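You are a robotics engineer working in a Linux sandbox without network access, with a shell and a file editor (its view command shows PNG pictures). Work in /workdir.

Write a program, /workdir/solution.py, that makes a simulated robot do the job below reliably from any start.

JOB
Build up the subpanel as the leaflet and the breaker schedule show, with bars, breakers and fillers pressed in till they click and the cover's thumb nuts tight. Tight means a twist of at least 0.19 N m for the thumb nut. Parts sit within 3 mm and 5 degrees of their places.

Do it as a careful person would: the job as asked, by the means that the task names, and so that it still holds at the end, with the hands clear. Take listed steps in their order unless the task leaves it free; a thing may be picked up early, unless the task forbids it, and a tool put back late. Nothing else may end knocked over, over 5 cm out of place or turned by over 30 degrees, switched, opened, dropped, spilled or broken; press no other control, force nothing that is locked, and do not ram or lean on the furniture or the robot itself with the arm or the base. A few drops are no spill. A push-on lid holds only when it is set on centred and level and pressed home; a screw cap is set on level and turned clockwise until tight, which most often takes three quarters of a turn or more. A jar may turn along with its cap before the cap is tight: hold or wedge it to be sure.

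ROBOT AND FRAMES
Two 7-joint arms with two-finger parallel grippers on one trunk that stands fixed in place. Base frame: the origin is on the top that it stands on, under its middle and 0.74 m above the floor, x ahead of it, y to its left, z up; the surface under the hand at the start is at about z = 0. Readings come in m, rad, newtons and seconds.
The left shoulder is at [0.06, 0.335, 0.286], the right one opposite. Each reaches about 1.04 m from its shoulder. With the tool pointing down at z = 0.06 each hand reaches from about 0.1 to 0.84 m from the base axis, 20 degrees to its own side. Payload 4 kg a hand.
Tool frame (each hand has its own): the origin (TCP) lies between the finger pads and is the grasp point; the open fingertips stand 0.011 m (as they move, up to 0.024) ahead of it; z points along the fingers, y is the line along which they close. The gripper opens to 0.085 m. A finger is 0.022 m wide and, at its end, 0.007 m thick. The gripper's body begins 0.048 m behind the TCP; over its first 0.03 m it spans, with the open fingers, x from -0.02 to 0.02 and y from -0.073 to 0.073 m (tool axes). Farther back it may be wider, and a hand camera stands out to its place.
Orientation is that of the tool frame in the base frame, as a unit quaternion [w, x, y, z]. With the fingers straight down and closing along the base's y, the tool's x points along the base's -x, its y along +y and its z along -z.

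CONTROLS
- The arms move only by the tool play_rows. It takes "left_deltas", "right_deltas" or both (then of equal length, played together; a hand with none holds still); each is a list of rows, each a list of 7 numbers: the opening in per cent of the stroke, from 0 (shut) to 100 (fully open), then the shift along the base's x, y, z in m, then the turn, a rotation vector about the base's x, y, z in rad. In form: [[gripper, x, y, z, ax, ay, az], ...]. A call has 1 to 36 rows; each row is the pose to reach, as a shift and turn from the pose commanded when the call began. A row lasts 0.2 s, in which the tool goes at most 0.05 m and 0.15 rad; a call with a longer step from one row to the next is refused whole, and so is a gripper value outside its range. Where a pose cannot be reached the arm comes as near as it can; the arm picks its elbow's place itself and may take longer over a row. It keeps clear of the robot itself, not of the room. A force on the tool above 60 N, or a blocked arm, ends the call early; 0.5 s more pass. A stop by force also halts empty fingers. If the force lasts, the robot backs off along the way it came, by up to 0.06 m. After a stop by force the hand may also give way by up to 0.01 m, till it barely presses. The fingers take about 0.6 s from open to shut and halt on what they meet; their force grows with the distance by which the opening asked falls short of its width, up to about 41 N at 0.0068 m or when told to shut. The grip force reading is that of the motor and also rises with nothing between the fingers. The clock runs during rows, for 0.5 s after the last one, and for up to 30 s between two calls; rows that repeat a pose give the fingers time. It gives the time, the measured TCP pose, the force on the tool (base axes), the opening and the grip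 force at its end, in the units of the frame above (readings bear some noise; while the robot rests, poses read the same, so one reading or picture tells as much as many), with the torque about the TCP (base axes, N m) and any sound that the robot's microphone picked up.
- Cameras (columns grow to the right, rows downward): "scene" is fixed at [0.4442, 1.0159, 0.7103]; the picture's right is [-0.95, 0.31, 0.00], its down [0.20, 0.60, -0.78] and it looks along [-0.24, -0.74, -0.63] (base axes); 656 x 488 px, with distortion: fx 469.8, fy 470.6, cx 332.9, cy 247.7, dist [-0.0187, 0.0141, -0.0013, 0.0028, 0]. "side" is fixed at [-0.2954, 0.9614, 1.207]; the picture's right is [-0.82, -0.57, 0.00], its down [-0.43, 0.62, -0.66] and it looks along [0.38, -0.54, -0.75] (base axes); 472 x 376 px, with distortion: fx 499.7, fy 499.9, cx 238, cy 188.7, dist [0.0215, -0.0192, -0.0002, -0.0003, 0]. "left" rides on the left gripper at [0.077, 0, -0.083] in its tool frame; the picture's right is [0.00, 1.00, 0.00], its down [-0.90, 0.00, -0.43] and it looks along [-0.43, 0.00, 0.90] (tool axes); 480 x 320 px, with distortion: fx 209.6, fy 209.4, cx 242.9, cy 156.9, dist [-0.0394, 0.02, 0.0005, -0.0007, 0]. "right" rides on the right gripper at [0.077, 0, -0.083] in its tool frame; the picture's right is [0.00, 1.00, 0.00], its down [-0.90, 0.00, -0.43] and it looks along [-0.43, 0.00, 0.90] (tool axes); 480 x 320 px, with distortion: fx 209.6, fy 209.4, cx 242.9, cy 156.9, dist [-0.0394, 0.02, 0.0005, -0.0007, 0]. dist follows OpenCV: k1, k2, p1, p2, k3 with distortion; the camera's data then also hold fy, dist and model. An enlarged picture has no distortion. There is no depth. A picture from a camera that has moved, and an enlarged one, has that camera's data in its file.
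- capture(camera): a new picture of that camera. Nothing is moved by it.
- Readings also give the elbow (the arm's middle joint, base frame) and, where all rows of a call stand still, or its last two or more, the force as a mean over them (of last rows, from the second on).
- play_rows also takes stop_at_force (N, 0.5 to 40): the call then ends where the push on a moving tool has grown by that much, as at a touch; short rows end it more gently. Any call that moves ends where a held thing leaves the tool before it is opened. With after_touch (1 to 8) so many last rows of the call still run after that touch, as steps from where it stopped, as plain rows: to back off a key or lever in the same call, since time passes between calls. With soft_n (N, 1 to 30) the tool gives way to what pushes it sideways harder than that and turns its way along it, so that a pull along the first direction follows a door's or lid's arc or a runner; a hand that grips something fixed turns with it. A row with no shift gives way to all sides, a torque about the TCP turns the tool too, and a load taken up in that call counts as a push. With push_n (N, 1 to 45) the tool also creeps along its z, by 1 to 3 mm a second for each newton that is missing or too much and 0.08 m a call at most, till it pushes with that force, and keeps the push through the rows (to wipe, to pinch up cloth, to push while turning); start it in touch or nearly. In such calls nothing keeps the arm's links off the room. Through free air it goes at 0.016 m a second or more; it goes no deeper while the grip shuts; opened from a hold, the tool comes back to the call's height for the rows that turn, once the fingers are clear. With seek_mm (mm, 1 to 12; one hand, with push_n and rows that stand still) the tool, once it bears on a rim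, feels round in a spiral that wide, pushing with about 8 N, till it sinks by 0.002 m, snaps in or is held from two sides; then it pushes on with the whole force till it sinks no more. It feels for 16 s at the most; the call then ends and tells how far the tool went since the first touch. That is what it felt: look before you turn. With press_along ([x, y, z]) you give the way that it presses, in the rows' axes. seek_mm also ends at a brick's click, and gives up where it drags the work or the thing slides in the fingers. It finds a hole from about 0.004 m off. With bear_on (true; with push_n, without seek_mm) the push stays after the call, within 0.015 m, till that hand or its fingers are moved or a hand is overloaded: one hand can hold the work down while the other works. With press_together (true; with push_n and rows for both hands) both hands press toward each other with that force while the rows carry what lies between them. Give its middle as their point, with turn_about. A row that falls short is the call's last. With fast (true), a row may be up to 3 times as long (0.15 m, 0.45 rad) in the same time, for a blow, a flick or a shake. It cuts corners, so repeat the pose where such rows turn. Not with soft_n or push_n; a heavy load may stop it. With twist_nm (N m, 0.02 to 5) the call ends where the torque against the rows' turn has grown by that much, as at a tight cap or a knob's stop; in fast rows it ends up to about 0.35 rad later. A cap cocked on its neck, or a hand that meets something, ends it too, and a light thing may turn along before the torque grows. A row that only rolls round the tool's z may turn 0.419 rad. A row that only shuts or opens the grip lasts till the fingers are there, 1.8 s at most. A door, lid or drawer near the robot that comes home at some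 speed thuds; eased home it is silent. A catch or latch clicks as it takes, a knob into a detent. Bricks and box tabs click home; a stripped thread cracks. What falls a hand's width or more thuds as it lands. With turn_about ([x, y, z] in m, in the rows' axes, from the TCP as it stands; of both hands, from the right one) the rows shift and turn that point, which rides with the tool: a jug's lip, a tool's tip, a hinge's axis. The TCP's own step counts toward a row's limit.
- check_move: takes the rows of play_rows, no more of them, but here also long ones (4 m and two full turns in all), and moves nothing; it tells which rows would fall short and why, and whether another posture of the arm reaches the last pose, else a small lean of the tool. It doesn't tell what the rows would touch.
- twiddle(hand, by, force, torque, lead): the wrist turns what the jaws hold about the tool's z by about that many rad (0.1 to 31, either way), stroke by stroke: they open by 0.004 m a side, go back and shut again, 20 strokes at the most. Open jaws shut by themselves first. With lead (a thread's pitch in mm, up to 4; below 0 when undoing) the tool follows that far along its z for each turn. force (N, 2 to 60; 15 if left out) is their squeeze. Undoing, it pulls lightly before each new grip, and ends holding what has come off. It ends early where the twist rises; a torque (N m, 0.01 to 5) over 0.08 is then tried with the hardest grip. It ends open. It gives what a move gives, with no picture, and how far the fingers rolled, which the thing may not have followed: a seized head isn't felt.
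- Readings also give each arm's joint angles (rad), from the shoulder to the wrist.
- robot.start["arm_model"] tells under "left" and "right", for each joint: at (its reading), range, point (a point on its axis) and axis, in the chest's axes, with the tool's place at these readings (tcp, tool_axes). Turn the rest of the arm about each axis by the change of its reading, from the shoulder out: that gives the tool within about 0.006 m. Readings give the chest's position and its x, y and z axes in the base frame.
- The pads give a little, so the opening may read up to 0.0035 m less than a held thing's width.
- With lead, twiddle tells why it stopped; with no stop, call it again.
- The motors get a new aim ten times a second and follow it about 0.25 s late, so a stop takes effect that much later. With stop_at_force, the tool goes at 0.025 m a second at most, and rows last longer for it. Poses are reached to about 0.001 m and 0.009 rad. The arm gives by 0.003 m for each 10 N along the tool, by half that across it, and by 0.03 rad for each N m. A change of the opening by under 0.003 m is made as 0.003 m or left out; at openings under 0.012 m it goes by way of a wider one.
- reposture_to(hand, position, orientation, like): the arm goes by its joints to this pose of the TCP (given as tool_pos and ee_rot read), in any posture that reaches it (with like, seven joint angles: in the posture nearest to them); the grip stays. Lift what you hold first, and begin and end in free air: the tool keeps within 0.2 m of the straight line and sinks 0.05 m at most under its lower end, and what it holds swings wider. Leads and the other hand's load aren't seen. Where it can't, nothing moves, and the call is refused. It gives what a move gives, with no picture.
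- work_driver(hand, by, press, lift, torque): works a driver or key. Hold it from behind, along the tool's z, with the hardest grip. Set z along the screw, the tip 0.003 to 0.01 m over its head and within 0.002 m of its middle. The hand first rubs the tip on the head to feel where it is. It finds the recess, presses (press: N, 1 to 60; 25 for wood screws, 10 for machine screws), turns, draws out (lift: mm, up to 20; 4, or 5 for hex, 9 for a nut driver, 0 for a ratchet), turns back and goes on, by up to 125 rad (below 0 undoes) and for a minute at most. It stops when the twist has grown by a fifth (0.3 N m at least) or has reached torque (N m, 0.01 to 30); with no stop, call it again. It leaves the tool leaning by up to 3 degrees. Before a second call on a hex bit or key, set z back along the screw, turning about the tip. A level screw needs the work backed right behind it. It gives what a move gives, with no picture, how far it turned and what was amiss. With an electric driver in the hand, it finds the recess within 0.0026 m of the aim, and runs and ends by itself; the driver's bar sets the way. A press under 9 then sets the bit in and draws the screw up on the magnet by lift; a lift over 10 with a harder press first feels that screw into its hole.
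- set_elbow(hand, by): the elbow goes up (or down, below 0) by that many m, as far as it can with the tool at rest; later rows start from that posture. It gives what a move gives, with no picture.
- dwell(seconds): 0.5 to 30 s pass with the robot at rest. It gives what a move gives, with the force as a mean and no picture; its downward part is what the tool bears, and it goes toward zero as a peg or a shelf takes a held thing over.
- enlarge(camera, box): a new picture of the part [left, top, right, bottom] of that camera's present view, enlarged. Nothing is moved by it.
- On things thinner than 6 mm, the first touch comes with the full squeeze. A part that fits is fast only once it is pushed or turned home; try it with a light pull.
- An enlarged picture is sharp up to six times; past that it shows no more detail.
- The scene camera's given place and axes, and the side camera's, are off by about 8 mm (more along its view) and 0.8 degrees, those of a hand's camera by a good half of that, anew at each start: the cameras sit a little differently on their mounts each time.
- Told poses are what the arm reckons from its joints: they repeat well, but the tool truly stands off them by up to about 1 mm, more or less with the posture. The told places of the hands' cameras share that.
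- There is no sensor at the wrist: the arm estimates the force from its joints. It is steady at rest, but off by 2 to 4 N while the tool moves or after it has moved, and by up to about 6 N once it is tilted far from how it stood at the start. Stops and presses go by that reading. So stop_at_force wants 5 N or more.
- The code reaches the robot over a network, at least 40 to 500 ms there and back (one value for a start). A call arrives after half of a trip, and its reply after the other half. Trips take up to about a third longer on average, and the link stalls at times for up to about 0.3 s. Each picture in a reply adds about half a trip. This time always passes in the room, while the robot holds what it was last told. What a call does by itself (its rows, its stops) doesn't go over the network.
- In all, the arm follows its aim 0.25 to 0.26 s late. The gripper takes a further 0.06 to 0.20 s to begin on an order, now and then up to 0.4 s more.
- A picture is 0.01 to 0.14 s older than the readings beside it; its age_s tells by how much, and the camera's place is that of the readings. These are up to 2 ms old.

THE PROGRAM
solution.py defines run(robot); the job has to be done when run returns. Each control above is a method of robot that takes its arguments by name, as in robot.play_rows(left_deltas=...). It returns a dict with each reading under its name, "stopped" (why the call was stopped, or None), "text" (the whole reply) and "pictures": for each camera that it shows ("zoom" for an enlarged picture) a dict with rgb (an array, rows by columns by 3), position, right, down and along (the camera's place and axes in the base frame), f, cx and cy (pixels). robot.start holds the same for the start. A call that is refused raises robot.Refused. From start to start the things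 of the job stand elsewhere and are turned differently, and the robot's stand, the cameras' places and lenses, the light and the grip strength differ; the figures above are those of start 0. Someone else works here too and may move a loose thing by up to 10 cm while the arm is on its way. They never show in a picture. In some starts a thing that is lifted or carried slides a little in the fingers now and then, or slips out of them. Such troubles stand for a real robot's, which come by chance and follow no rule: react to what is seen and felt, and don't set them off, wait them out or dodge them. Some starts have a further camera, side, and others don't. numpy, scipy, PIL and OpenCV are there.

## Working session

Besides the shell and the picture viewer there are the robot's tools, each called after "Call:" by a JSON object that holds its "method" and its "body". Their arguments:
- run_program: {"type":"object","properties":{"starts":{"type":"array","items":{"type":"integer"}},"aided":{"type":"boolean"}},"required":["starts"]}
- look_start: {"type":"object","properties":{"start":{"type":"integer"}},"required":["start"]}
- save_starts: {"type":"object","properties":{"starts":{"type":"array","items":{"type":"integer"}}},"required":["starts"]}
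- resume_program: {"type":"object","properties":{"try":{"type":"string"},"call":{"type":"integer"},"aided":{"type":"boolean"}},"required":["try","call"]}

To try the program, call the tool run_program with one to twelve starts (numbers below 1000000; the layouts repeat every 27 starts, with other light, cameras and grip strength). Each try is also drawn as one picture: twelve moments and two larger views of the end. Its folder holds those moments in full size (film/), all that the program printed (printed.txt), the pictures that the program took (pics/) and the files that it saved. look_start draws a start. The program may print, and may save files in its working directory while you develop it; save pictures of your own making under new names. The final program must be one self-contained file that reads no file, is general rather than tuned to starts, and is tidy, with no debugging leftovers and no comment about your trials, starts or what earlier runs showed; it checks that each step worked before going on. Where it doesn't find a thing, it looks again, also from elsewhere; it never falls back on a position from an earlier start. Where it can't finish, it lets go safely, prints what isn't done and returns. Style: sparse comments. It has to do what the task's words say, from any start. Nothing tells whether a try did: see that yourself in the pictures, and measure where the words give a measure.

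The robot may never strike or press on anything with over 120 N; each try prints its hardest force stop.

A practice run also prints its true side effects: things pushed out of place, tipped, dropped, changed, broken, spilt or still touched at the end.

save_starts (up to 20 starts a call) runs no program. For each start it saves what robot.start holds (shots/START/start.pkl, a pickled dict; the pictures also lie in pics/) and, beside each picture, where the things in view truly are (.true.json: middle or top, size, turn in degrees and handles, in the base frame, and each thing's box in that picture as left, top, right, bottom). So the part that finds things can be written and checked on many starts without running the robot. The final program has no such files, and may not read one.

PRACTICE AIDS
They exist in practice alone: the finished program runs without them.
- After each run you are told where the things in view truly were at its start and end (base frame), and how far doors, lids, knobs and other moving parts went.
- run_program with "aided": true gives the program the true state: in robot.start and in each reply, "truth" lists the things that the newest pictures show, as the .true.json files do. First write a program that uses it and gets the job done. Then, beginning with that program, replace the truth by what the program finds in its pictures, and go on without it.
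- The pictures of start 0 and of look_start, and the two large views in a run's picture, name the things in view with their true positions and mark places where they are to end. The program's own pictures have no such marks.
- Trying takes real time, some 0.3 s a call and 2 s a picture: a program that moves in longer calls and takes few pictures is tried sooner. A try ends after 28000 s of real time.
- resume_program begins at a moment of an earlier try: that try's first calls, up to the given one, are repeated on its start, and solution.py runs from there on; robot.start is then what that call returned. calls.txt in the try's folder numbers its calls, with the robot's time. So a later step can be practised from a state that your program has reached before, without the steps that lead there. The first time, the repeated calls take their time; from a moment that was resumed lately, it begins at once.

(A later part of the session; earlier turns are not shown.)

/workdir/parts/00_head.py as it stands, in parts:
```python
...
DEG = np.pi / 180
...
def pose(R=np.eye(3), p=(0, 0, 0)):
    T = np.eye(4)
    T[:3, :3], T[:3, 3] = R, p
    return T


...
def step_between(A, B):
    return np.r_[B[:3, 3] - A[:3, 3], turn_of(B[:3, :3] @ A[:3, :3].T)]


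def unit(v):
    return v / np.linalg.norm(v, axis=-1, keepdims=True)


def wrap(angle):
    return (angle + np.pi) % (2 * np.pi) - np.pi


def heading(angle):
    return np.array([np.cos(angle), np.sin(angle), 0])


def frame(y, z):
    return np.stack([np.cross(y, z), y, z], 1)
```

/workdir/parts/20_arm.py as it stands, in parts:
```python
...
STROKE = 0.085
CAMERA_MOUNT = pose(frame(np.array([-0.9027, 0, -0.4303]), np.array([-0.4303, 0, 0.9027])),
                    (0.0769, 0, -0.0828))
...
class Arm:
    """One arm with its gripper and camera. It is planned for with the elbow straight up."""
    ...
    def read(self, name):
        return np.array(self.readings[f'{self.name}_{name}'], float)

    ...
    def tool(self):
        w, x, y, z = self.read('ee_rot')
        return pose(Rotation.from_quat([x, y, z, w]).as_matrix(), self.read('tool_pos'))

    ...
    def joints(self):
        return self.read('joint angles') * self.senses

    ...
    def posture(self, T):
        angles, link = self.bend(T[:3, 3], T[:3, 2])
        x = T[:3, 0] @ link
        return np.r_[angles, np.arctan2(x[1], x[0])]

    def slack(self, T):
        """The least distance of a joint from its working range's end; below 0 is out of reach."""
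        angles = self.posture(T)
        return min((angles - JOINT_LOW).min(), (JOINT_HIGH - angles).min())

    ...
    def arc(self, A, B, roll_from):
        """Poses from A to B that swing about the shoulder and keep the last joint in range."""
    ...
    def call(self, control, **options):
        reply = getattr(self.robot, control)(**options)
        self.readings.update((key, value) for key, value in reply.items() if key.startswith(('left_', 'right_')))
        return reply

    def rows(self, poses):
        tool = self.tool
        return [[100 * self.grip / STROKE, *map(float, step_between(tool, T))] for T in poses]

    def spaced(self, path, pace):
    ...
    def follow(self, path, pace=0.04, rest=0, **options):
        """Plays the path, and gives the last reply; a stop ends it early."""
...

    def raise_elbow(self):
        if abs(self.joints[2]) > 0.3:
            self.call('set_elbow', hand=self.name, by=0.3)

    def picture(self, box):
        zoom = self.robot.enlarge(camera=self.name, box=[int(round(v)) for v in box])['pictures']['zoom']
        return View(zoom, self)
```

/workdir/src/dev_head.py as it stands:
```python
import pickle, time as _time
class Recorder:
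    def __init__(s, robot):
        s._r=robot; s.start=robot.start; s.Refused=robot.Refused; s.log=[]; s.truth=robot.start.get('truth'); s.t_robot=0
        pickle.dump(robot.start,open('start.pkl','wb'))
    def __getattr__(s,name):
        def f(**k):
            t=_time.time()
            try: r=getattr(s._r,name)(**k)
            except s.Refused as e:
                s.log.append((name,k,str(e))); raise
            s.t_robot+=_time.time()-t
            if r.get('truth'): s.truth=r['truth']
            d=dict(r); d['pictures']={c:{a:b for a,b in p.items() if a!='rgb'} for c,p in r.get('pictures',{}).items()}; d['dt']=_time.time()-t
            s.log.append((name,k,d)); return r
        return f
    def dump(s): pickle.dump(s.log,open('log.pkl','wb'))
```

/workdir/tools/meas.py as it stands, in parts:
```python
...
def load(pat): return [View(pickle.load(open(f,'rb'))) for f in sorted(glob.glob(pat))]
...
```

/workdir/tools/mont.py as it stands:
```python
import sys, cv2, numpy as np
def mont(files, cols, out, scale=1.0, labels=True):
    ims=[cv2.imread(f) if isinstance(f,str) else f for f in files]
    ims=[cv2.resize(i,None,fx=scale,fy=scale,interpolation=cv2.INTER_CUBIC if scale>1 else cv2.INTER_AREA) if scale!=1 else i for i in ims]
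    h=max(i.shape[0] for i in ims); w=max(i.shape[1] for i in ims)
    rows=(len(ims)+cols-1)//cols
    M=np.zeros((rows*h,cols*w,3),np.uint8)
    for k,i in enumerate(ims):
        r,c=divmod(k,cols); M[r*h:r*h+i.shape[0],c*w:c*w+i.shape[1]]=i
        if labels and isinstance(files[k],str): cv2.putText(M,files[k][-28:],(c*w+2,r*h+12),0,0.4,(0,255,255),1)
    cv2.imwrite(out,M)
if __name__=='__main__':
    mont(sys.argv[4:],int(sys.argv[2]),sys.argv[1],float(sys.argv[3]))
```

View /workdir/start0/pics/000_scene.png

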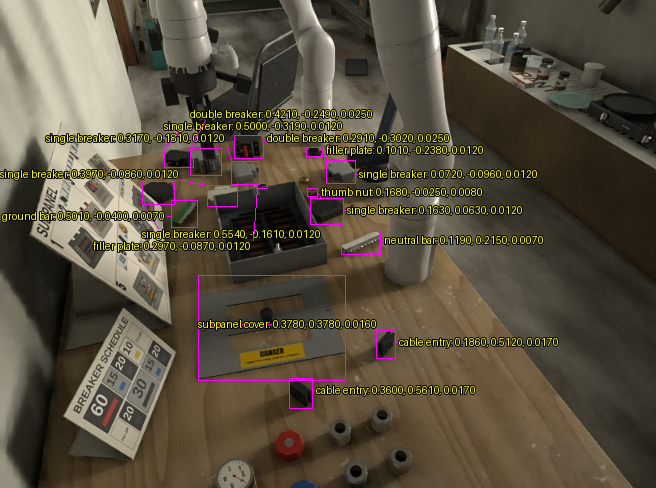

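```bash
cd /workdir; python3 - <<'E'
import pickle
log=pickle.load(open('runs/008_start3/log.pkl','rb'))
for n,k,r in log:
    if n=='check_move':
        print(len(list(k.values())[0]), r if isinstance(r,str) else r['text'][:400].replace('\n',' | '))
E
cat shots/0/pics/000_scene.true.json | head -c 2500; ls runs/006_start0 | head -80
```

```text
27 left hand would fall short: row 12, 13, 14, 15, 16, 17, 18, 19, 20, 21, 22 (row 12: joint 6, 7 at its end (1 is at the shoulder); short by 0.012 m and 2.217 rad; another posture of the arm reaches the last pose)
8 every row is in reach
34 right hand would fall short: row 23, 24, 25, 26, 27, 28 (row 23: joint 6, 7 at its end (1 is at the shoulder); short by 0.002 m and 0.908 rad; another posture of the arm reaches the last pose)
23 every row is in reach
34 right hand would fall short: row 23, 24, 25, 26, 27, 28, 29, 30, 31, 32, 33, 34 (row 23: joint 6, 7 at its end (1 is at the shoulder); short by 0.006 m and 1.204 rad; another posture of the arm reaches the last pose)
8 every row is in reach
21 right hand would fall short: row 12, 13, 14, 15 (row 12: joint 6, 7 at its end (1 is at the shoulder); short by 0.002 m and 0.576 rad; another posture of the arm reaches the last pose)
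24 right hand would fall short: row 13, 14, 15, 16, 17 (row 13: joint 6, 7 at its end (1 is at the shoulder); short by 0.002 m and 0.873 rad; another posture of the arm reaches the last pose)
33 right hand would fall short: row 24, 25, 26, 27, 28, 29, 30, 31, 32, 33 (row 24: joint 6, 7 at its end (1 is at the shoulder); short by 0.002 m and 1.274 rad; another posture of the arm reaches the last pose)
35 right hand would fall short: row 24, 25, 26 (row 24: joint 6, 7 at its end (1 is at the shoulder); short by 0.002 m and 0.332 rad; another posture of the arm reaches the last pose)
{"time_s": 0.0, "things": [{"name": "cable entry", "centre": [0.186, 0.512, 0.017], "size": [0.038, 0.013, 0.034], "yaw": 34.0, "tilt": 0, "foot_top_z": [0.0, 0.034], "box": [376, 330, 395, 358]}, {"name": "cable entry", "centre": [0.36, 0.561, 0.017], "size": [0.038, 0.013, 0.034], "yaw": -59.0, "tilt": 0, "foot_top_z": [0.0, 0.034], "box": [289, 378, 312, 408]}, {"name": "subpanel cover", "centre": [0.378, 0.378, 0.016], "size": [0.265, 0.21, 0.031], "yaw": 174.0, "tilt": 0, "foot_top_z": [0.0, 0.031], "box": [198, 275, 345, 380]}, {"name": "double breaker", "centre": [0.291, -0.302, 0.025], "size": [0.05, 0.076, 0.071], "yaw": -112.0, "tilt": 90, "foot_top_z": [0.0, 0.05], "box": [234, 135, 263, 158]}, {"name": "single breaker", "centre": [0.317, -0.181, 0.012], "size": [0.025, 0.076, 0.071], "yaw": 3.0, "tilt": 90, "foot_top_z": [0.0, 0.025], "box": [231, 161, 259, 184]}, {"name": "single breaker", "centre": [0.163, 0.063, 0.012], "size": [0.025, 0.076, 0.071], "yaw": 106.0, "tilt": 90, "foot_top_z": [0.0, 0.025], "box": [310, 198, 343, 224]}, {"name": "single breaker", "centre": [0.397, -0.086, 0.012], "size": [0.025, 0.076, 0.071], "yaw": 85.0, "tilt": 90, "foot_top_z": [0.0, 0.025], "box":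 [207, 185, 237, 206]}, {"name": "single breaker", "centre": [0.5, -0.319, 0.012], "size": [0.025, 0.076, 0.071], "yaw": -124.0, "tilt": 90, "foot_top_z": [0.0, 0.025], "box": [164, 149, 193, 167]}, {"name": "double breaker", "centre": [0.421, -0.249, 0.025], "size": [0.05, 0.076, 0.071], "yaw": -90.0, "tilt": 90, "foot_top_z": [0.0, 0.05], "box": [190, 148, 221, 175]}, {"name": "single breaker", "centre": [0.072, -0.096, 0.012], "size": [0.025, 0.076, 0.071], "yaw": -169.0, "tilt": 90, "foot_top_z": [0.0, 0.025], "box": [326, 160, 355, 183]}, {"name": "single breaker", "centre": [0.554, -0.161, 0.012], "size": [0.025, 0.076, 0.071], "yaw": 35.0, "tilt": 90, "foot_top_z": [0.0, 0.025], "box": [142, 181, 174, 204]}, {"name": "neutral bar", "centre": [0.119, 0.215, 0.007], "size": [0.014, 0.1, 0.024], "yaw": 105.0, "tilt": 90, "foot_top_z": [0.0, 0.014], "box": [341, 231, 380, 254]}, {"name": "ground bar", "centre": [0.501, -0.04, 0.007], "size": [0.014, 0.1, 0.024], "yaw": 150.0, "tilt": 90, "foot_top_z": [0.0, 0.014], "box": [171, 200, 197, 227]}, {"name": "filler plate", "centre": [0.101, -0.238, 0.012], "size": [0.025, 0.048, 0.023], "yaw": 63.0, "tilt": 0, "foot_top_z": [0.0, 0.023], "box": [306, 147, 322, 156]}, {"name": "thumb nut", "centre": [0.168, -0.025, 0Lbox_-120_55_z2.pkl
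Lbox_-120_55_z2.png
Lbox_-120_55_z4.pkl
Lbox_-120_55_z4.png
Lbox_-60_50_z2.pkl
Lbox_-60_50_z2.png
Lbox_-60_50_z4.pkl
Lbox_-60_50_z4.png
Lbox_-90_90_z2.pkl
Lbox_-90_90_z2.png
Lbox_-90_90_z4.pkl
Lbox_-90_90_z4.png
Lbox_0_50_z2.pkl
Lbox_0_50_z2.png
Lbox_0_50_z4.pkl
Lbox_0_50_z4.png
Lbox_0_90_z2.pkl
Lbox_0_90_z2.png
Lbox_0_90_z4.pkl
Lbox_0_90_z4.png
Lbox_120_55_z2.pkl
Lbox_120_55_z2.png
Lbox_120_55_z4.pkl
Lbox_120_55_z4.png
Lbox_180_65_z2.pkl
Lbox_180_65_z2.png
Lbox_180_65_z4.pkl
Lbox_180_65_z4.png
Lbox_60_50_z2.pkl
Lbox_60_50_z2.png
Lbox_60_50_z4.pkl
Lbox_60_50_z4.png
Lcov_-120_55_z1.5.pkl
Lcov_-120_55_z1.5.png
Lcov_-120_55_z5.pkl
Lcov_-120_55_z5.png
Lcov_-60_50_z1.5.pkl
Lcov_-60_50_z1.5.png
Lcov_-60_50_z5.pkl
Lcov_-60_50_z5.png
Lcov_-90_90_z1.5.pkl
Lcov_-90_90_z1.5.png
Lcov_-90_90_z5.pkl
Lcov_-90_90_z5.png
Lcov_0_50_z1.5.pkl
Lcov_0_50_z1.5.png
Lcov_0_50_z5.pkl
Lcov_0_50_z5.png
Lcov_0_90_z1.5.pkl
Lcov_0_90_z1.5.png
Lcov_0_90_z5.pkl
Lcov_0_90_z5.png
Lcov_120_55_z1.5.pkl
Lcov_120_55_z1.5.png
Lcov_120_55_z5.pkl
Lcov_120_55_z5.png
Lcov_180_65_z1.5.pkl
Lcov_180_65_z1.5.png
Lcov_180_65_z5.pkl
Lcov_180_65_z5.png
Lcov_60_50_z1.5.pkl
Lcov_60_50_z1.5.png
Lcov_60_50_z5.pkl
Lcov_60_50_z5.png
Lent_-120_55_z6.pkl
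Lent_-120_55_z6.png
Lent_-60_50_z6.pkl
Lent_-60_50_z6.png
Lent_-90_90_z6.pkl
Lent_-90_90_z6.png
Lent_0_50_z6.pkl
Lent_0_50_z6.png
Lent_0_90_z6.pkl
Lent_0_90_z6.png
Lent_120_55_z6.pkl
Lent_120_55_z6.png
Lent_180_65_z6.pkl
Lent_180_65_z6.png
Lent_60_50_z6.pkl
Lent_60_50_z6.png
```

```bash
cd /workdir; cat > src/offline.py <<'E'
import pickle,sys,glob,json,time
sys.path.insert(0,'/workdir/tools')
from mont import mont
for f in sorted(glob.glob('/workdir/parts/*.py')): exec(compile(open(f).read(),f,'exec'))
np.set_printoptions(precision=2,suppress=True,linewidth=170)
class Fake:
    class Refused(Exception): pass
    def __init__(s,start): s.start=start
E
python3 - <<'E'
exec(open('src/offline.py').read())
for s in range(0,29,2):
    st=pickle.load(open(f'shots/{s}/start.pkl','rb')); r=Fake(st)
    for n in('left','right'):
        A=Arm(r,n,st); print(s,n[0],A.joints,A.posture(A.tool)[6].round(2),A.tool[:3,3],A.shoulder if s<3 else '')
print(np.array(st['arm_model']['left']['range']).T, st.keys())
print(CAMERA_MOUNT)
E
```

```text
0 l [-0.    0.26 -0.5   1.63  0.13  1.29  2.62] 2.75 [0.42 0.18 0.3 ] [0.06 0.33 0.29]
0 r [-0.01  0.37  0.67  1.54 -0.23  1.32 -2.45] -2.67 [ 0.44 -0.14  0.29] [ 0.06 -0.33  0.29]
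2 l [-0.87  0.47 -0.07  1.09  0.03  1.58  2.21] 2.23 [ 0.37 -0.07  0.35] [0.06 0.33 0.29]
2 r [-0.28  0.07 -0.36  1.59  0.03  1.48  2.5 ] 2.53 [ 0.34 -0.53  0.37] [ 0.06 -0.33  0.29]
4 l [-0.73  0.65 -0.18  0.89  0.11  1.61  2.27] 2.34 [ 0.45 -0.08  0.32] 
4 r [-1.51  0.08 -0.06  1.66  0.01  1.4   1.57] 1.58 [ 0.06 -0.68  0.34] 
6 l [-0.81  0.64  0.07  0.73 -0.04  1.77  2.38] 2.36 [ 0.46 -0.06  0.38] 
6 r [-1.49  0.1  -0.09  1.73  0.01  1.32  1.56] 1.58 [ 0.06 -0.68  0.32] 
8 l [-0.85  0.64  0.13  0.8  -0.08  1.7   2.39] 2.34 [ 0.45 -0.08  0.35] 
8 r [-0.98  0.43 -0.42  1.41  0.17  1.33  1.73] 1.89 [ 0.21 -0.78  0.28] 
10 l [-0.74  0.87  0.07  0.62 -0.06  1.65  2.44] 2.42 [ 0.54 -0.09  0.27] 
10 r [ 0.01  0.45 -0.73  1.37  0.29  1.44  2.44] 2.7 [ 0.49 -0.53  0.31] 
12 l [-0.77  0.58  0.08  0.83 -0.04  1.73  2.43] 2.4 [ 0.46 -0.04  0.38] 
12 r [-0.92  0.1  -0.39  1.71  0.04  1.33  1.83] 1.88 [ 0.17 -0.66  0.32] 
14 l [ 0.08  0.37 -0.75  1.54  0.26  1.33  2.44] 2.69 [0.44 0.15 0.3 ] 
14 r [-0.59  0.35  1.29  1.48 -0.34  1.57 -2.45] -2.81 [ 0.41 -0.21  0.37] 
16 l [-0.63  0.87 -0.28  0.6   0.21  1.69  2.35] 2.43 [ 0.54 -0.08  0.29] 
16 r [-1.42  0.1  -0.17  1.72  0.02  1.32  1.55] 1.58 [ 0.06 -0.68  0.32] 
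18 l [-0.81  0.64  0.07  0.72 -0.04  1.78  2.38] 2.35 [ 0.46 -0.07  0.38] 
18 r [-1.4   0.41 -0.26  1.41  0.1   1.34  1.49] 1.58 [ 0.06 -0.8   0.29] 
20 l [-0.74  0.56  0.04  0.87 -0.02  1.72  2.43] 2.41 [ 0.46 -0.02  0.38] 
20 r [ 0.04  0.15 -0.59  1.68  0.09  1.34  2.58] 2.68 [ 0.39 -0.49  0.32] 
22 l [-0.56  0.76 -0.2   0.76  0.14  1.63  2.44] 2.51 [ 0.54 -0.03  0.3 ] 
22 r [-1.27  0.43 -0.44  1.41  0.18  1.35  1.42] 1.59 [ 0.07 -0.81  0.29] 
24 l [-0.36  0.64 -0.37  0.94  0.22  1.59  2.48] 2.61 [0.54 0.05 0.32] 
24 r [ 1.9  -0.71 -1.26  1.79 -0.67  1.59 -2.44] 3.01 [ 0.39 -0.38  0.31] 
26 l [-0.47  0.52 -0.41  0.97  0.2   1.68  2.34] 2.47 [0.46 0.01 0.38] 
26 r [-2.24 -0.73  1.31  1.76  0.7   1.59  2.14] 3.05 [ 0.41 -0.36  0.29] 
28 l [-0.81  0.63  0.09  0.74 -0.05  1.77  2.39] 2.36 [ 0.46 -0.06  0.38] 
28 r [ 0.15  0.15 -0.7   1.53  0.1   1.5   2.59] 2.71 [ 0.4  -0.48  0.37] 
[[-3.05 -2.2  -3.05  0.03 -3.05 -2.04 -3.05]
 [ 3.05  2.2   3.05  2.53  3.05  2.04  3.05]] dict_keys(['stopped', 'text', 'time_s', 'left_tool_pos', 'left_ee_rot', 'left_wrist_force', 'left_ft_torque', 'left_grip_width', 'left_gripper_force', 'left_joint angles', 'left_elbow', 'right_tool_pos', 'right_ee_rot', 'right_wrist_force', 'right_ft_torque', 'right_grip_width', 'right_gripper_force', 'right_joint angles', 'right_elbow', 'chest position', 'chest axes', 'head pan, tilt', 'pictures', 'arm_model'])
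[[ 0.   -0.9  -0.43  0.08]
 [ 1.    0.    0.    0.  ]
 [ 0.   -0.43  0.9  -0.08]
 [ 0.    0.    0.    1.  ]]
```

```bash
cd /workdir; python3 - <<'E'
s=open('parts/20_arm.py').read()
s=s.replace('''        tool = self.tool
        return [[100 * self.grip / STROKE, *map(float, step_between(tool, T))] for T in poses]
''','''        tool, last, rows = self.tool, np.zeros(3), []
        for T in poses:
            step = step_between(tool, T)
            if np.linalg.norm(step[3:] - last) > np.pi:
                step[3:] -= 2 * np.pi * unit(step[3:])
            last = step[3:]
            rows.append([100 * self.grip / STROKE, *map(float, step)])
        return rows
''')
s=s.replace('''    def raise_elbow(self):
        if abs(self.joints[2]) > 0.3:
            self.call('set_elbow', hand=self.name, by=0.3)
''','''    def is_at(self, T, within=0.004):
        step = step_between(self.tool, T)
        return np.linalg.norm(step[:3]) < within and np.linalg.norm(step[3:]) < 8 * within

    def is_twisted(self):
        return np.abs(wrap(self.joints - self.posture(self.tool)))[:6].max() > 0.7

    def reposture(self, T):
        x, y, z, w = Rotation.from_matrix(T[:3, :3]).as_quat()
        try:
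            self.call('reposture_to', hand=self.name, position=T[:3, 3].tolist(), orientation=[w, x, y, z],
                      like=(self.posture(T) * self.senses).tolist())
        except self.robot.Refused:
            pass

    def swing_to(self, T):
        """A move through free air."""
        if self.is_twisted():
            self.reposture(T)
        if not self.is_at(T):
            roll = self.joints[6] + wrap(self.posture(self.tool)[6] - self.joints[6])
            self.follow(self.arc(self.tool, T, roll), 0.045)
        if self.is_twisted() or not self.is_at(T):
            self.reposture(T)
        return self.is_at(T)
''')
open('parts/20_arm.py','w').write(s)
E
cat > src/e3.py <<'E'
class View:
    def __init__(s,z,a): s.d=dict(z,hand=a.name,tool=a.tool,opening=a.opening,readings=dict(a.readings))
def down(p,yaw): return pose(frame(heading(yaw-np.pi/2),-Z),p)
def run(robot):
    robot=Recorder(robot); rd={k:v for k,v in robot.start.items() if k.startswith(('left_','right_'))}
    L,R=Arm(robot,'left',rd),Arm(robot,'right',rd); views=[]
    np.set_printoptions(precision=2,suppress=True)
    def go(A,T):
        n=len(robot.log); ok=A.swing_to(T)
        if not ok or len(robot.log)>n+1: print(A.name,T[:3,3],ok,round(A.slack(T),2),[l[0] for l in robot.log[n:]],A.joints)
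    def park(A): go(A,down(A.shoulder*(1,1,0)+0.36*heading(A.side*85*DEG)+0.33*Z,0 if A.side>0 else 0))
    for A in(L,R):
        T=A.tool; T[0,3]=min(T[0,3],0.43); T[2,3]=0.33; A.follow([T])
    park(L)
    for A,ys in((R,np.arange(-0.9,0,0.2)),(L,np.arange(0.7,0,-0.2))):
        for x,yy,yaw in((0.15,ys[::-1],A.side*90*DEG),(0.43,ys,-A.side*90*DEG)):
            for y in yy:
                p=np.array([max(x,0.06+np.sqrt(max(0,0.27**2-(y-A.shoulder[1])**2))),y,0.33])
                d=p-A.shoulder; r=np.hypot(*d[:2]); p[:2]=A.shoulder[:2]+d[:2]*min(1,0.56/r)
                go(A,down(p,yaw)); views.append(A.picture([90,0,390,200]).d)
        if A is R: park(R)
    pickle.dump(views,open('views.pkl','wb')); robot.dump(); print('t',robot.t_robot,robot.log[-2][2]['time_s'])
E
cat parts/00_head.py parts/10_shapes.py parts/20_arm.py src/dev_head.py src/e3.py > solution.py
```

```text
(no output)
```

Call:
{"method": "run_program", "body": {"starts": [0,24,5], "aided": true}}

```text
start 0: the program ran to its end; ended at 93 s after 44 calls; force stops 0; side effects: none; picture: runs/009_start0/film.png
truly, at the start (base frame, m): cable entry middle [0.186, 0.512, 0.017], turned 34.0 degrees; cable entry middle [0.36, 0.561, 0.017], turned -59.0 degrees; subpanel cover middle [0.378, 0.378, 0.016], turned 174.0 degrees; double breaker middle [0.291, -0.302, 0.025], turned -112.0 degrees; single breaker middle [0.317, -0.181, 0.012], turned 3.0 degrees; single breaker middle [0.163, 0.063, 0.012], turned 106.0 degrees; single breaker middle [0.397, -0.086, 0.012], turned 85.0 degrees; single breaker middle [0.5, -0.319, 0.012], turned -124.0 degrees; double breaker middle [0.421, -0.249, 0.025], turned -90.0 degrees; single breaker middle [0.072, -0.096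, 0.012], turned -169.0 degrees; single breaker middle [0.554, -0.161, 0.012], turned 35.0 degrees; neutral bar middle [0.119, 0.215, 0.007], turned 105.0 degrees; ground bar middle [0.501, -0.04, 0.007], turned 150.0 degrees; filler plate middle [0.101, -0.238, 0.012], turned 63.0 degrees; thumb nut middle [0.168, -0.025, 0.008], turned -75.0 degrees; filler plate middle [0.297, -0.087, 0.012], turned 96.0 degrees
truly, at the end (base frame, m): cable entry middle [0.186, 0.512, 0.017], turned 34.0 degrees; cable entry middle [0.36, 0.561, 0.017], turned -59.0 degrees; subpanel cover middle [0.378, 0.378, 0.016], turned 174.0 degrees; double breaker middle [0.291, -0.302, 0.025], turned -112.0 degrees; single breaker middle [0.317, -0.181, 0.012], turned 3.0 degrees; single breaker middle [0.163, 0.063, 0.012], turned 106.0 degrees; single breaker middle [0.397, -0.086, 0.012], turned 85.0 degrees; single breaker middle [0.5, -0.319, 0.012], turned -124.0 degrees; double breaker middle [0.421, -0.249, 0.025], turned -90.0 degrees; single breaker middle [0.072, -0.096, 0.012], turned -169.0 degrees; single breaker middle [0.554, -0.161, 0.012], turned 35.0 degrees; neutral bar middle [0.119, 0.215, 0.007], turned 105.0 degrees; ground bar middle [0.501, -0.04, 0.007], turned 150.0 degrees; filler plate middle [0.101, -0.238, 0.012], turned 63.0 degrees; thumb nut middle [0.168, -0.025, 0.008], turned -75.0 degrees; filler plate middle [0.297, -0.087, 0.012], turned 96.0 degrees
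right [ 0.15 -0.7   0.33] True 0.54 ['play_rows', 'reposture_to'] [-1.34  0.17  0.01  1.59 -0.01  1.38  0.24]
right [ 0.43 -0.5   0.33] True 0.53 ['play_rows', 'reposture_to'] [-0.43  0.24  0.01  1.51 -0.01  1.4  -2.  ]
left [0.2  0.1  0.33] True 0.21 ['play_rows', 'reposture_to'] [-0.93 -0.09 -0.07  1.87 -0.01  1.36 -2.57]
left [0.27 0.5  0.33] True 0.56 ['play_rows', 'reposture_to'] [ 0.59 -0.1   0.09  1.87  0.01  1.36 -0.9 ]
t 36.119999408721924 92.2

start 24: the program ran to its end; ended at 90 s after 43 calls; force stops 0; side effects: none; picture: runs/009_start24/film.png
truly, at the start (base frame, m): cable entry middle [0.031, 0.498, 0.017], turned -88.0 degrees; cable entry middle [0.049, 0.218, 0.017], turned -18.0 degrees; subpanel cover middle [0.394, 0.376, 0.016], turned 177.0 degrees; double breaker middle [0.259, -0.211, 0.025], turned -82.0 degrees; single breaker middle [0.16, -0.053, 0.012], turned -9.0 degrees; single breaker middle [0.502, 0.049, 0.012], turned 121.0 degrees; single breaker middle [0.42, -0.326, 0.012], turned -4.0 degrees; single breaker middle [0.51, -0.071, 0.012], turned -125.0 degrees; double breaker middle [0.31, -0.103, 0.025], turned -67.0 degrees; single breaker middle [0.058, -0.217, 0.012], turned -125.0 degrees; single breaker middle [0.464, 0.163, 0.036], turned -5.0 degrees; neutral bar middle [0.319, 0.561, 0.007], turned -8.0 degrees; ground bar middle [0.516, -0.261, 0.007], turned -153.0 degrees; filler plate middle [0.39, -0.11, 0.012], turned 3.0 degrees; thumb nut middle [0.183, -0.304, 0.008], turned 1.0 degrees; filler plate middle [0.464, -0.154, 0.012], turned -83.0 degrees
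truly, at the end (base frame, m): cable entry middle [0.031, 0.498, 0.017], turned -88.0 degrees; cable entry middle [0.049, 0.218, 0.017], turned -18.0 degrees; subpanel cover middle [0.394, 0.376, 0.016], turned 177.0 degrees; double breaker middle [0.259, -0.211, 0.025], turned -82.0 degrees; single breaker middle [0.16, -0.053, 0.012], turned -9.0 degrees; single breaker middle [0.502, 0.049, 0.012], turned 121.0 degrees; single breaker middle [0.42, -0.326, 0.012], turned -4.0 degrees; single breaker middle [0.51, -0.071, 0.012], turned -125.0 degrees; double breaker middle [0.31, -0.103, 0.025], turned -67.0 degrees; single breaker middle [0.058, -0.217, 0.012], turned -125.0 degrees; single breaker middle [0.464, 0.163, 0.036], turned -5.0 degrees; neutral bar middle [0.319, 0.561, 0.007], turned -8.0 degrees; ground bar middle [0.516, -0.261, 0.007], turned -153.0 degrees; filler plate middle [0.39, -0.11, 0.012], turned 3.0 degrees; thumb nut middle [0.183, -0.304, 0.008], turned 1.0 degrees; filler plate middle [0.464, -0.154, 0.012], turned -83.0 degrees
right [ 0.27 -0.5   0.33] True 0.56 ['play_rows', 'reposture_to'] [-0.59 -0.09 -0.08  1.87 -0.01  1.36  0.9 ]
left [0.2  0.1  0.33] True 0.21 ['play_rows', 'reposture_to'] [-0.93 -0.09 -0.08  1.87 -0.01  1.36 -2.58]
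left [0.27 0.5  0.33] True 0.56 ['play_rows', 'reposture_to'] [ 0.65 -0.09  0.04  1.87  0.    1.36 -0.89]
t 34.408366203308105 90.1

start 5: the program ran to its end; ended at 94 s after 45 calls; force stops 0; side effects: none; picture: runs/009_start5/film.png
truly, at the start (base frame, m): cable entry middle [0.165, -0.282, 0.017], turned -172.0 degrees; cable entry middle [0.152, -0.235, 0.017], turned 152.0 degrees; subpanel cover middle [0.372, -0.126, 0.016], turned -180.0 degrees; double breaker middle [0.113, -0.829, 0.025], turned 27.0 degrees; single breaker middle [0.137, -0.631, 0.012], turned -81.0 degrees; single breaker middle [0.16, -0.504, 0.012], turned -166.0 degrees; single breaker middle [0.378, -0.732, 0.012], turned 87.0 degrees; single breaker middle [0.27, -0.62, 0.012], turned 64.0 degrees; double breaker middle [0.029, -0.549, 0.025], turned -26.0 degrees; single breaker middle [0.427, -0.639, 0.012], turned 76.0 degrees; single breaker middle [0.495, -0.583, 0.012], turned 126.0 degrees; neutral bar middle [0.073, -0.085, 0.007], turned 177.0 degrees; ground bar middle [0.454, -0.823, 0.007], turned 121.0 degrees; filler plate middle [0.478, -0.416, 0.012], turned 85.0 degrees; thumb nut middle [0.181, -0.418, 0.008], turned -21.0 degrees; filler plate middle [0.362, -0.818, 0.012], turned -148.0 degrees
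truly, at the end (base frame, m): cable entry middle [0.165, -0.282, 0.017], turned -172.0 degrees; cable entry middle [0.152, -0.235, 0.017], turned 152.0 degrees; subpanel cover middle [0.372, -0.126, 0.016], turned -180.0 degrees; double breaker middle [0.113, -0.829, 0.025], turned 27.0 degrees; single breaker middle [0.137, -0.631, 0.012], turned -81.0 degrees; single breaker middle [0.16, -0.504, 0.012], turned -166.0 degrees; single breaker middle [0.378, -0.732, 0.012], turned 87.0 degrees; single breaker middle [0.27, -0.62, 0.012], turned 64.0 degrees; double breaker middle [0.029, -0.549, 0.025], turned -26.0 degrees; single breaker middle [0.427, -0.639, 0.012], turned 76.0 degrees; single breaker middle [0.495, -0.583, 0.012], turned 126.0 degrees; neutral bar middle [0.073, -0.085, 0.007], turned 177.0 degrees; ground bar middle [0.454, -0.823, 0.007], turned 121.0 degrees; filler plate middle [0.478, -0.416, 0.012], turned 85.0 degrees; thumb nut middle [0.181, -0.418, 0.008], turned -21.0 degrees; filler plate middle [0.362, -0.818, 0.012], turned -148.0 degrees
left [0.09 0.69 0.33] True 0.55 ['play_rows', 'reposture_to'] [ 1.45  0.12  0.05  1.66 -0.01  1.36  1.49]
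right [ 0.2  -0.1   0.33] True 0.21 ['play_rows', 'reposture_to'] [ 0.89 -0.09  0.11  1.87  0.01  1.36  2.57]
right [ 0.27 -0.5   0.33] True 0.56 ['play_rows', 'reposture_to'] [-0.6  -0.09 -0.08  1.87 -0.01  1.36  0.9 ]
left [0.2  0.1  0.33] True 0.21 ['play_rows', 'reposture_to'] [-0.93 -0.09 -0.07  1.87 -0.01  1.36 -2.57]
left [0.27 0.5  0.33] True 0.56 ['play_rows', 'reposture_to'] [ 0.61 -0.09  0.07  1.87  0.01  1.36 -0.9 ]
t 35.6367130279541 93.6
```

```bash
ls /workdir/runs
```

```text
003_start0
004_start0
005_start0
006_start0
007_start0
008_start3
009_start0
009_start24
009_start5
```

```bash
cd /workdir; python3 - <<'E'
exec(open('src/offline.py').read())
V=pickle.load(open('runs/009_start0/views.pkl','rb'))
mont([v['rgb'][...,::-1] for v in V],5,'v/a.png',0.7); print(len(V))
E
ls runs/009_start0 runs/009_start0/pics | head -30; du -sh runs/009_start0
```

```text
18
runs/009_start0:
calls.txt
film
film.png
log.pkl
pics
printed.txt
solution.py
start.pkl
views.pkl

runs/009_start0/pics:
000_left.json
000_left.png
000_right.json
000_right.png
000_scene.json
000_scene.png
000_side.json
000_side.png
007_zoom.json
007_zoom.png
009_zoom.json
009_zoom.png
012_zoom.json
012_zoom.png
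016_zoom.json
016_zoom.png
018_zoom.json
018_zoom.png
20M	runs/009_start0
```

View /workdir/v/a.png

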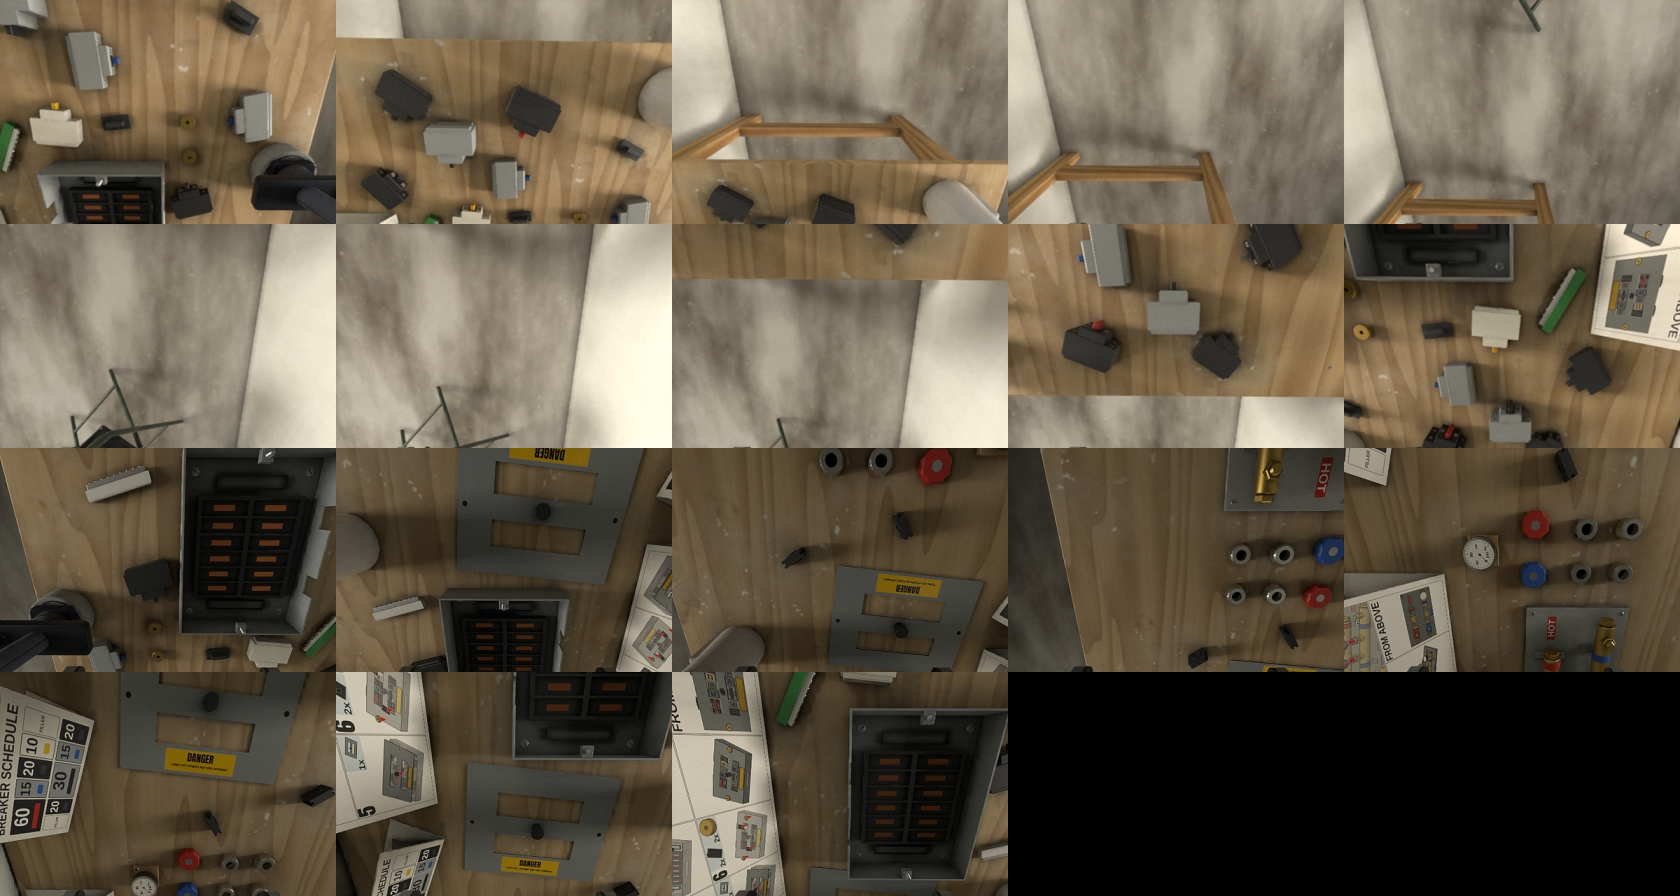

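```bash
cd /workdir; python3 - <<'E'
exec(open('src/offline.py').read())
ims=[]
for s,ks in((0,(0,9,11)),(24,(0,9,17)),(5,(1,7,10))):
    V=pickle.load(open(f'runs/009_start{s}/views.pkl','rb'))
    for k in ks[:2]:
        rgb=V[k]['rgb']; L=np.log(cv2.GaussianBlur(rgb.astype(np.float32),(0,0),1)+3)
        r=L[...,0]-L[...,2]; g=L[...,1]-(L[...,0]+L[...,2])/2
        ims+=[rgb[...,::-1],cv2.applyColorMap(np.clip(r*200,0,255).astype(np.uint8),cv2.COLORMAP_JET),cv2.applyColorMap(np.clip(128+g*500,0,255).astype(np.uint8),cv2.COLORMAP_JET)]
        print(s,k,np.percentile(r,[25,50,75]),np.percentile(g,[25,50,75]),np.median(rgb,axis=(0,1)))
mont(ims,6,'v/a.png',0.62)
E
```

```text
0 0 [0.21 0.52 0.57] [0.04 0.07 0.08] [121. 100.  72.]
0 9 [0.17 0.52 0.57] [0.04 0.07 0.09] [107.  90.  63.]
24 0 [0.23 0.53 0.59] [0.05 0.08 0.1 ] [89. 75. 52.]
24 9 [0.2  0.55 0.62] [0.06 0.09 0.11] [71. 60. 41.]
5 1 [0.08 0.3  0.48] [0.03 0.05 0.07] [74. 66. 49.]
5 7 [0.08 0.14 0.48] [0.02 0.04 0.07] [77. 65. 49.]
```

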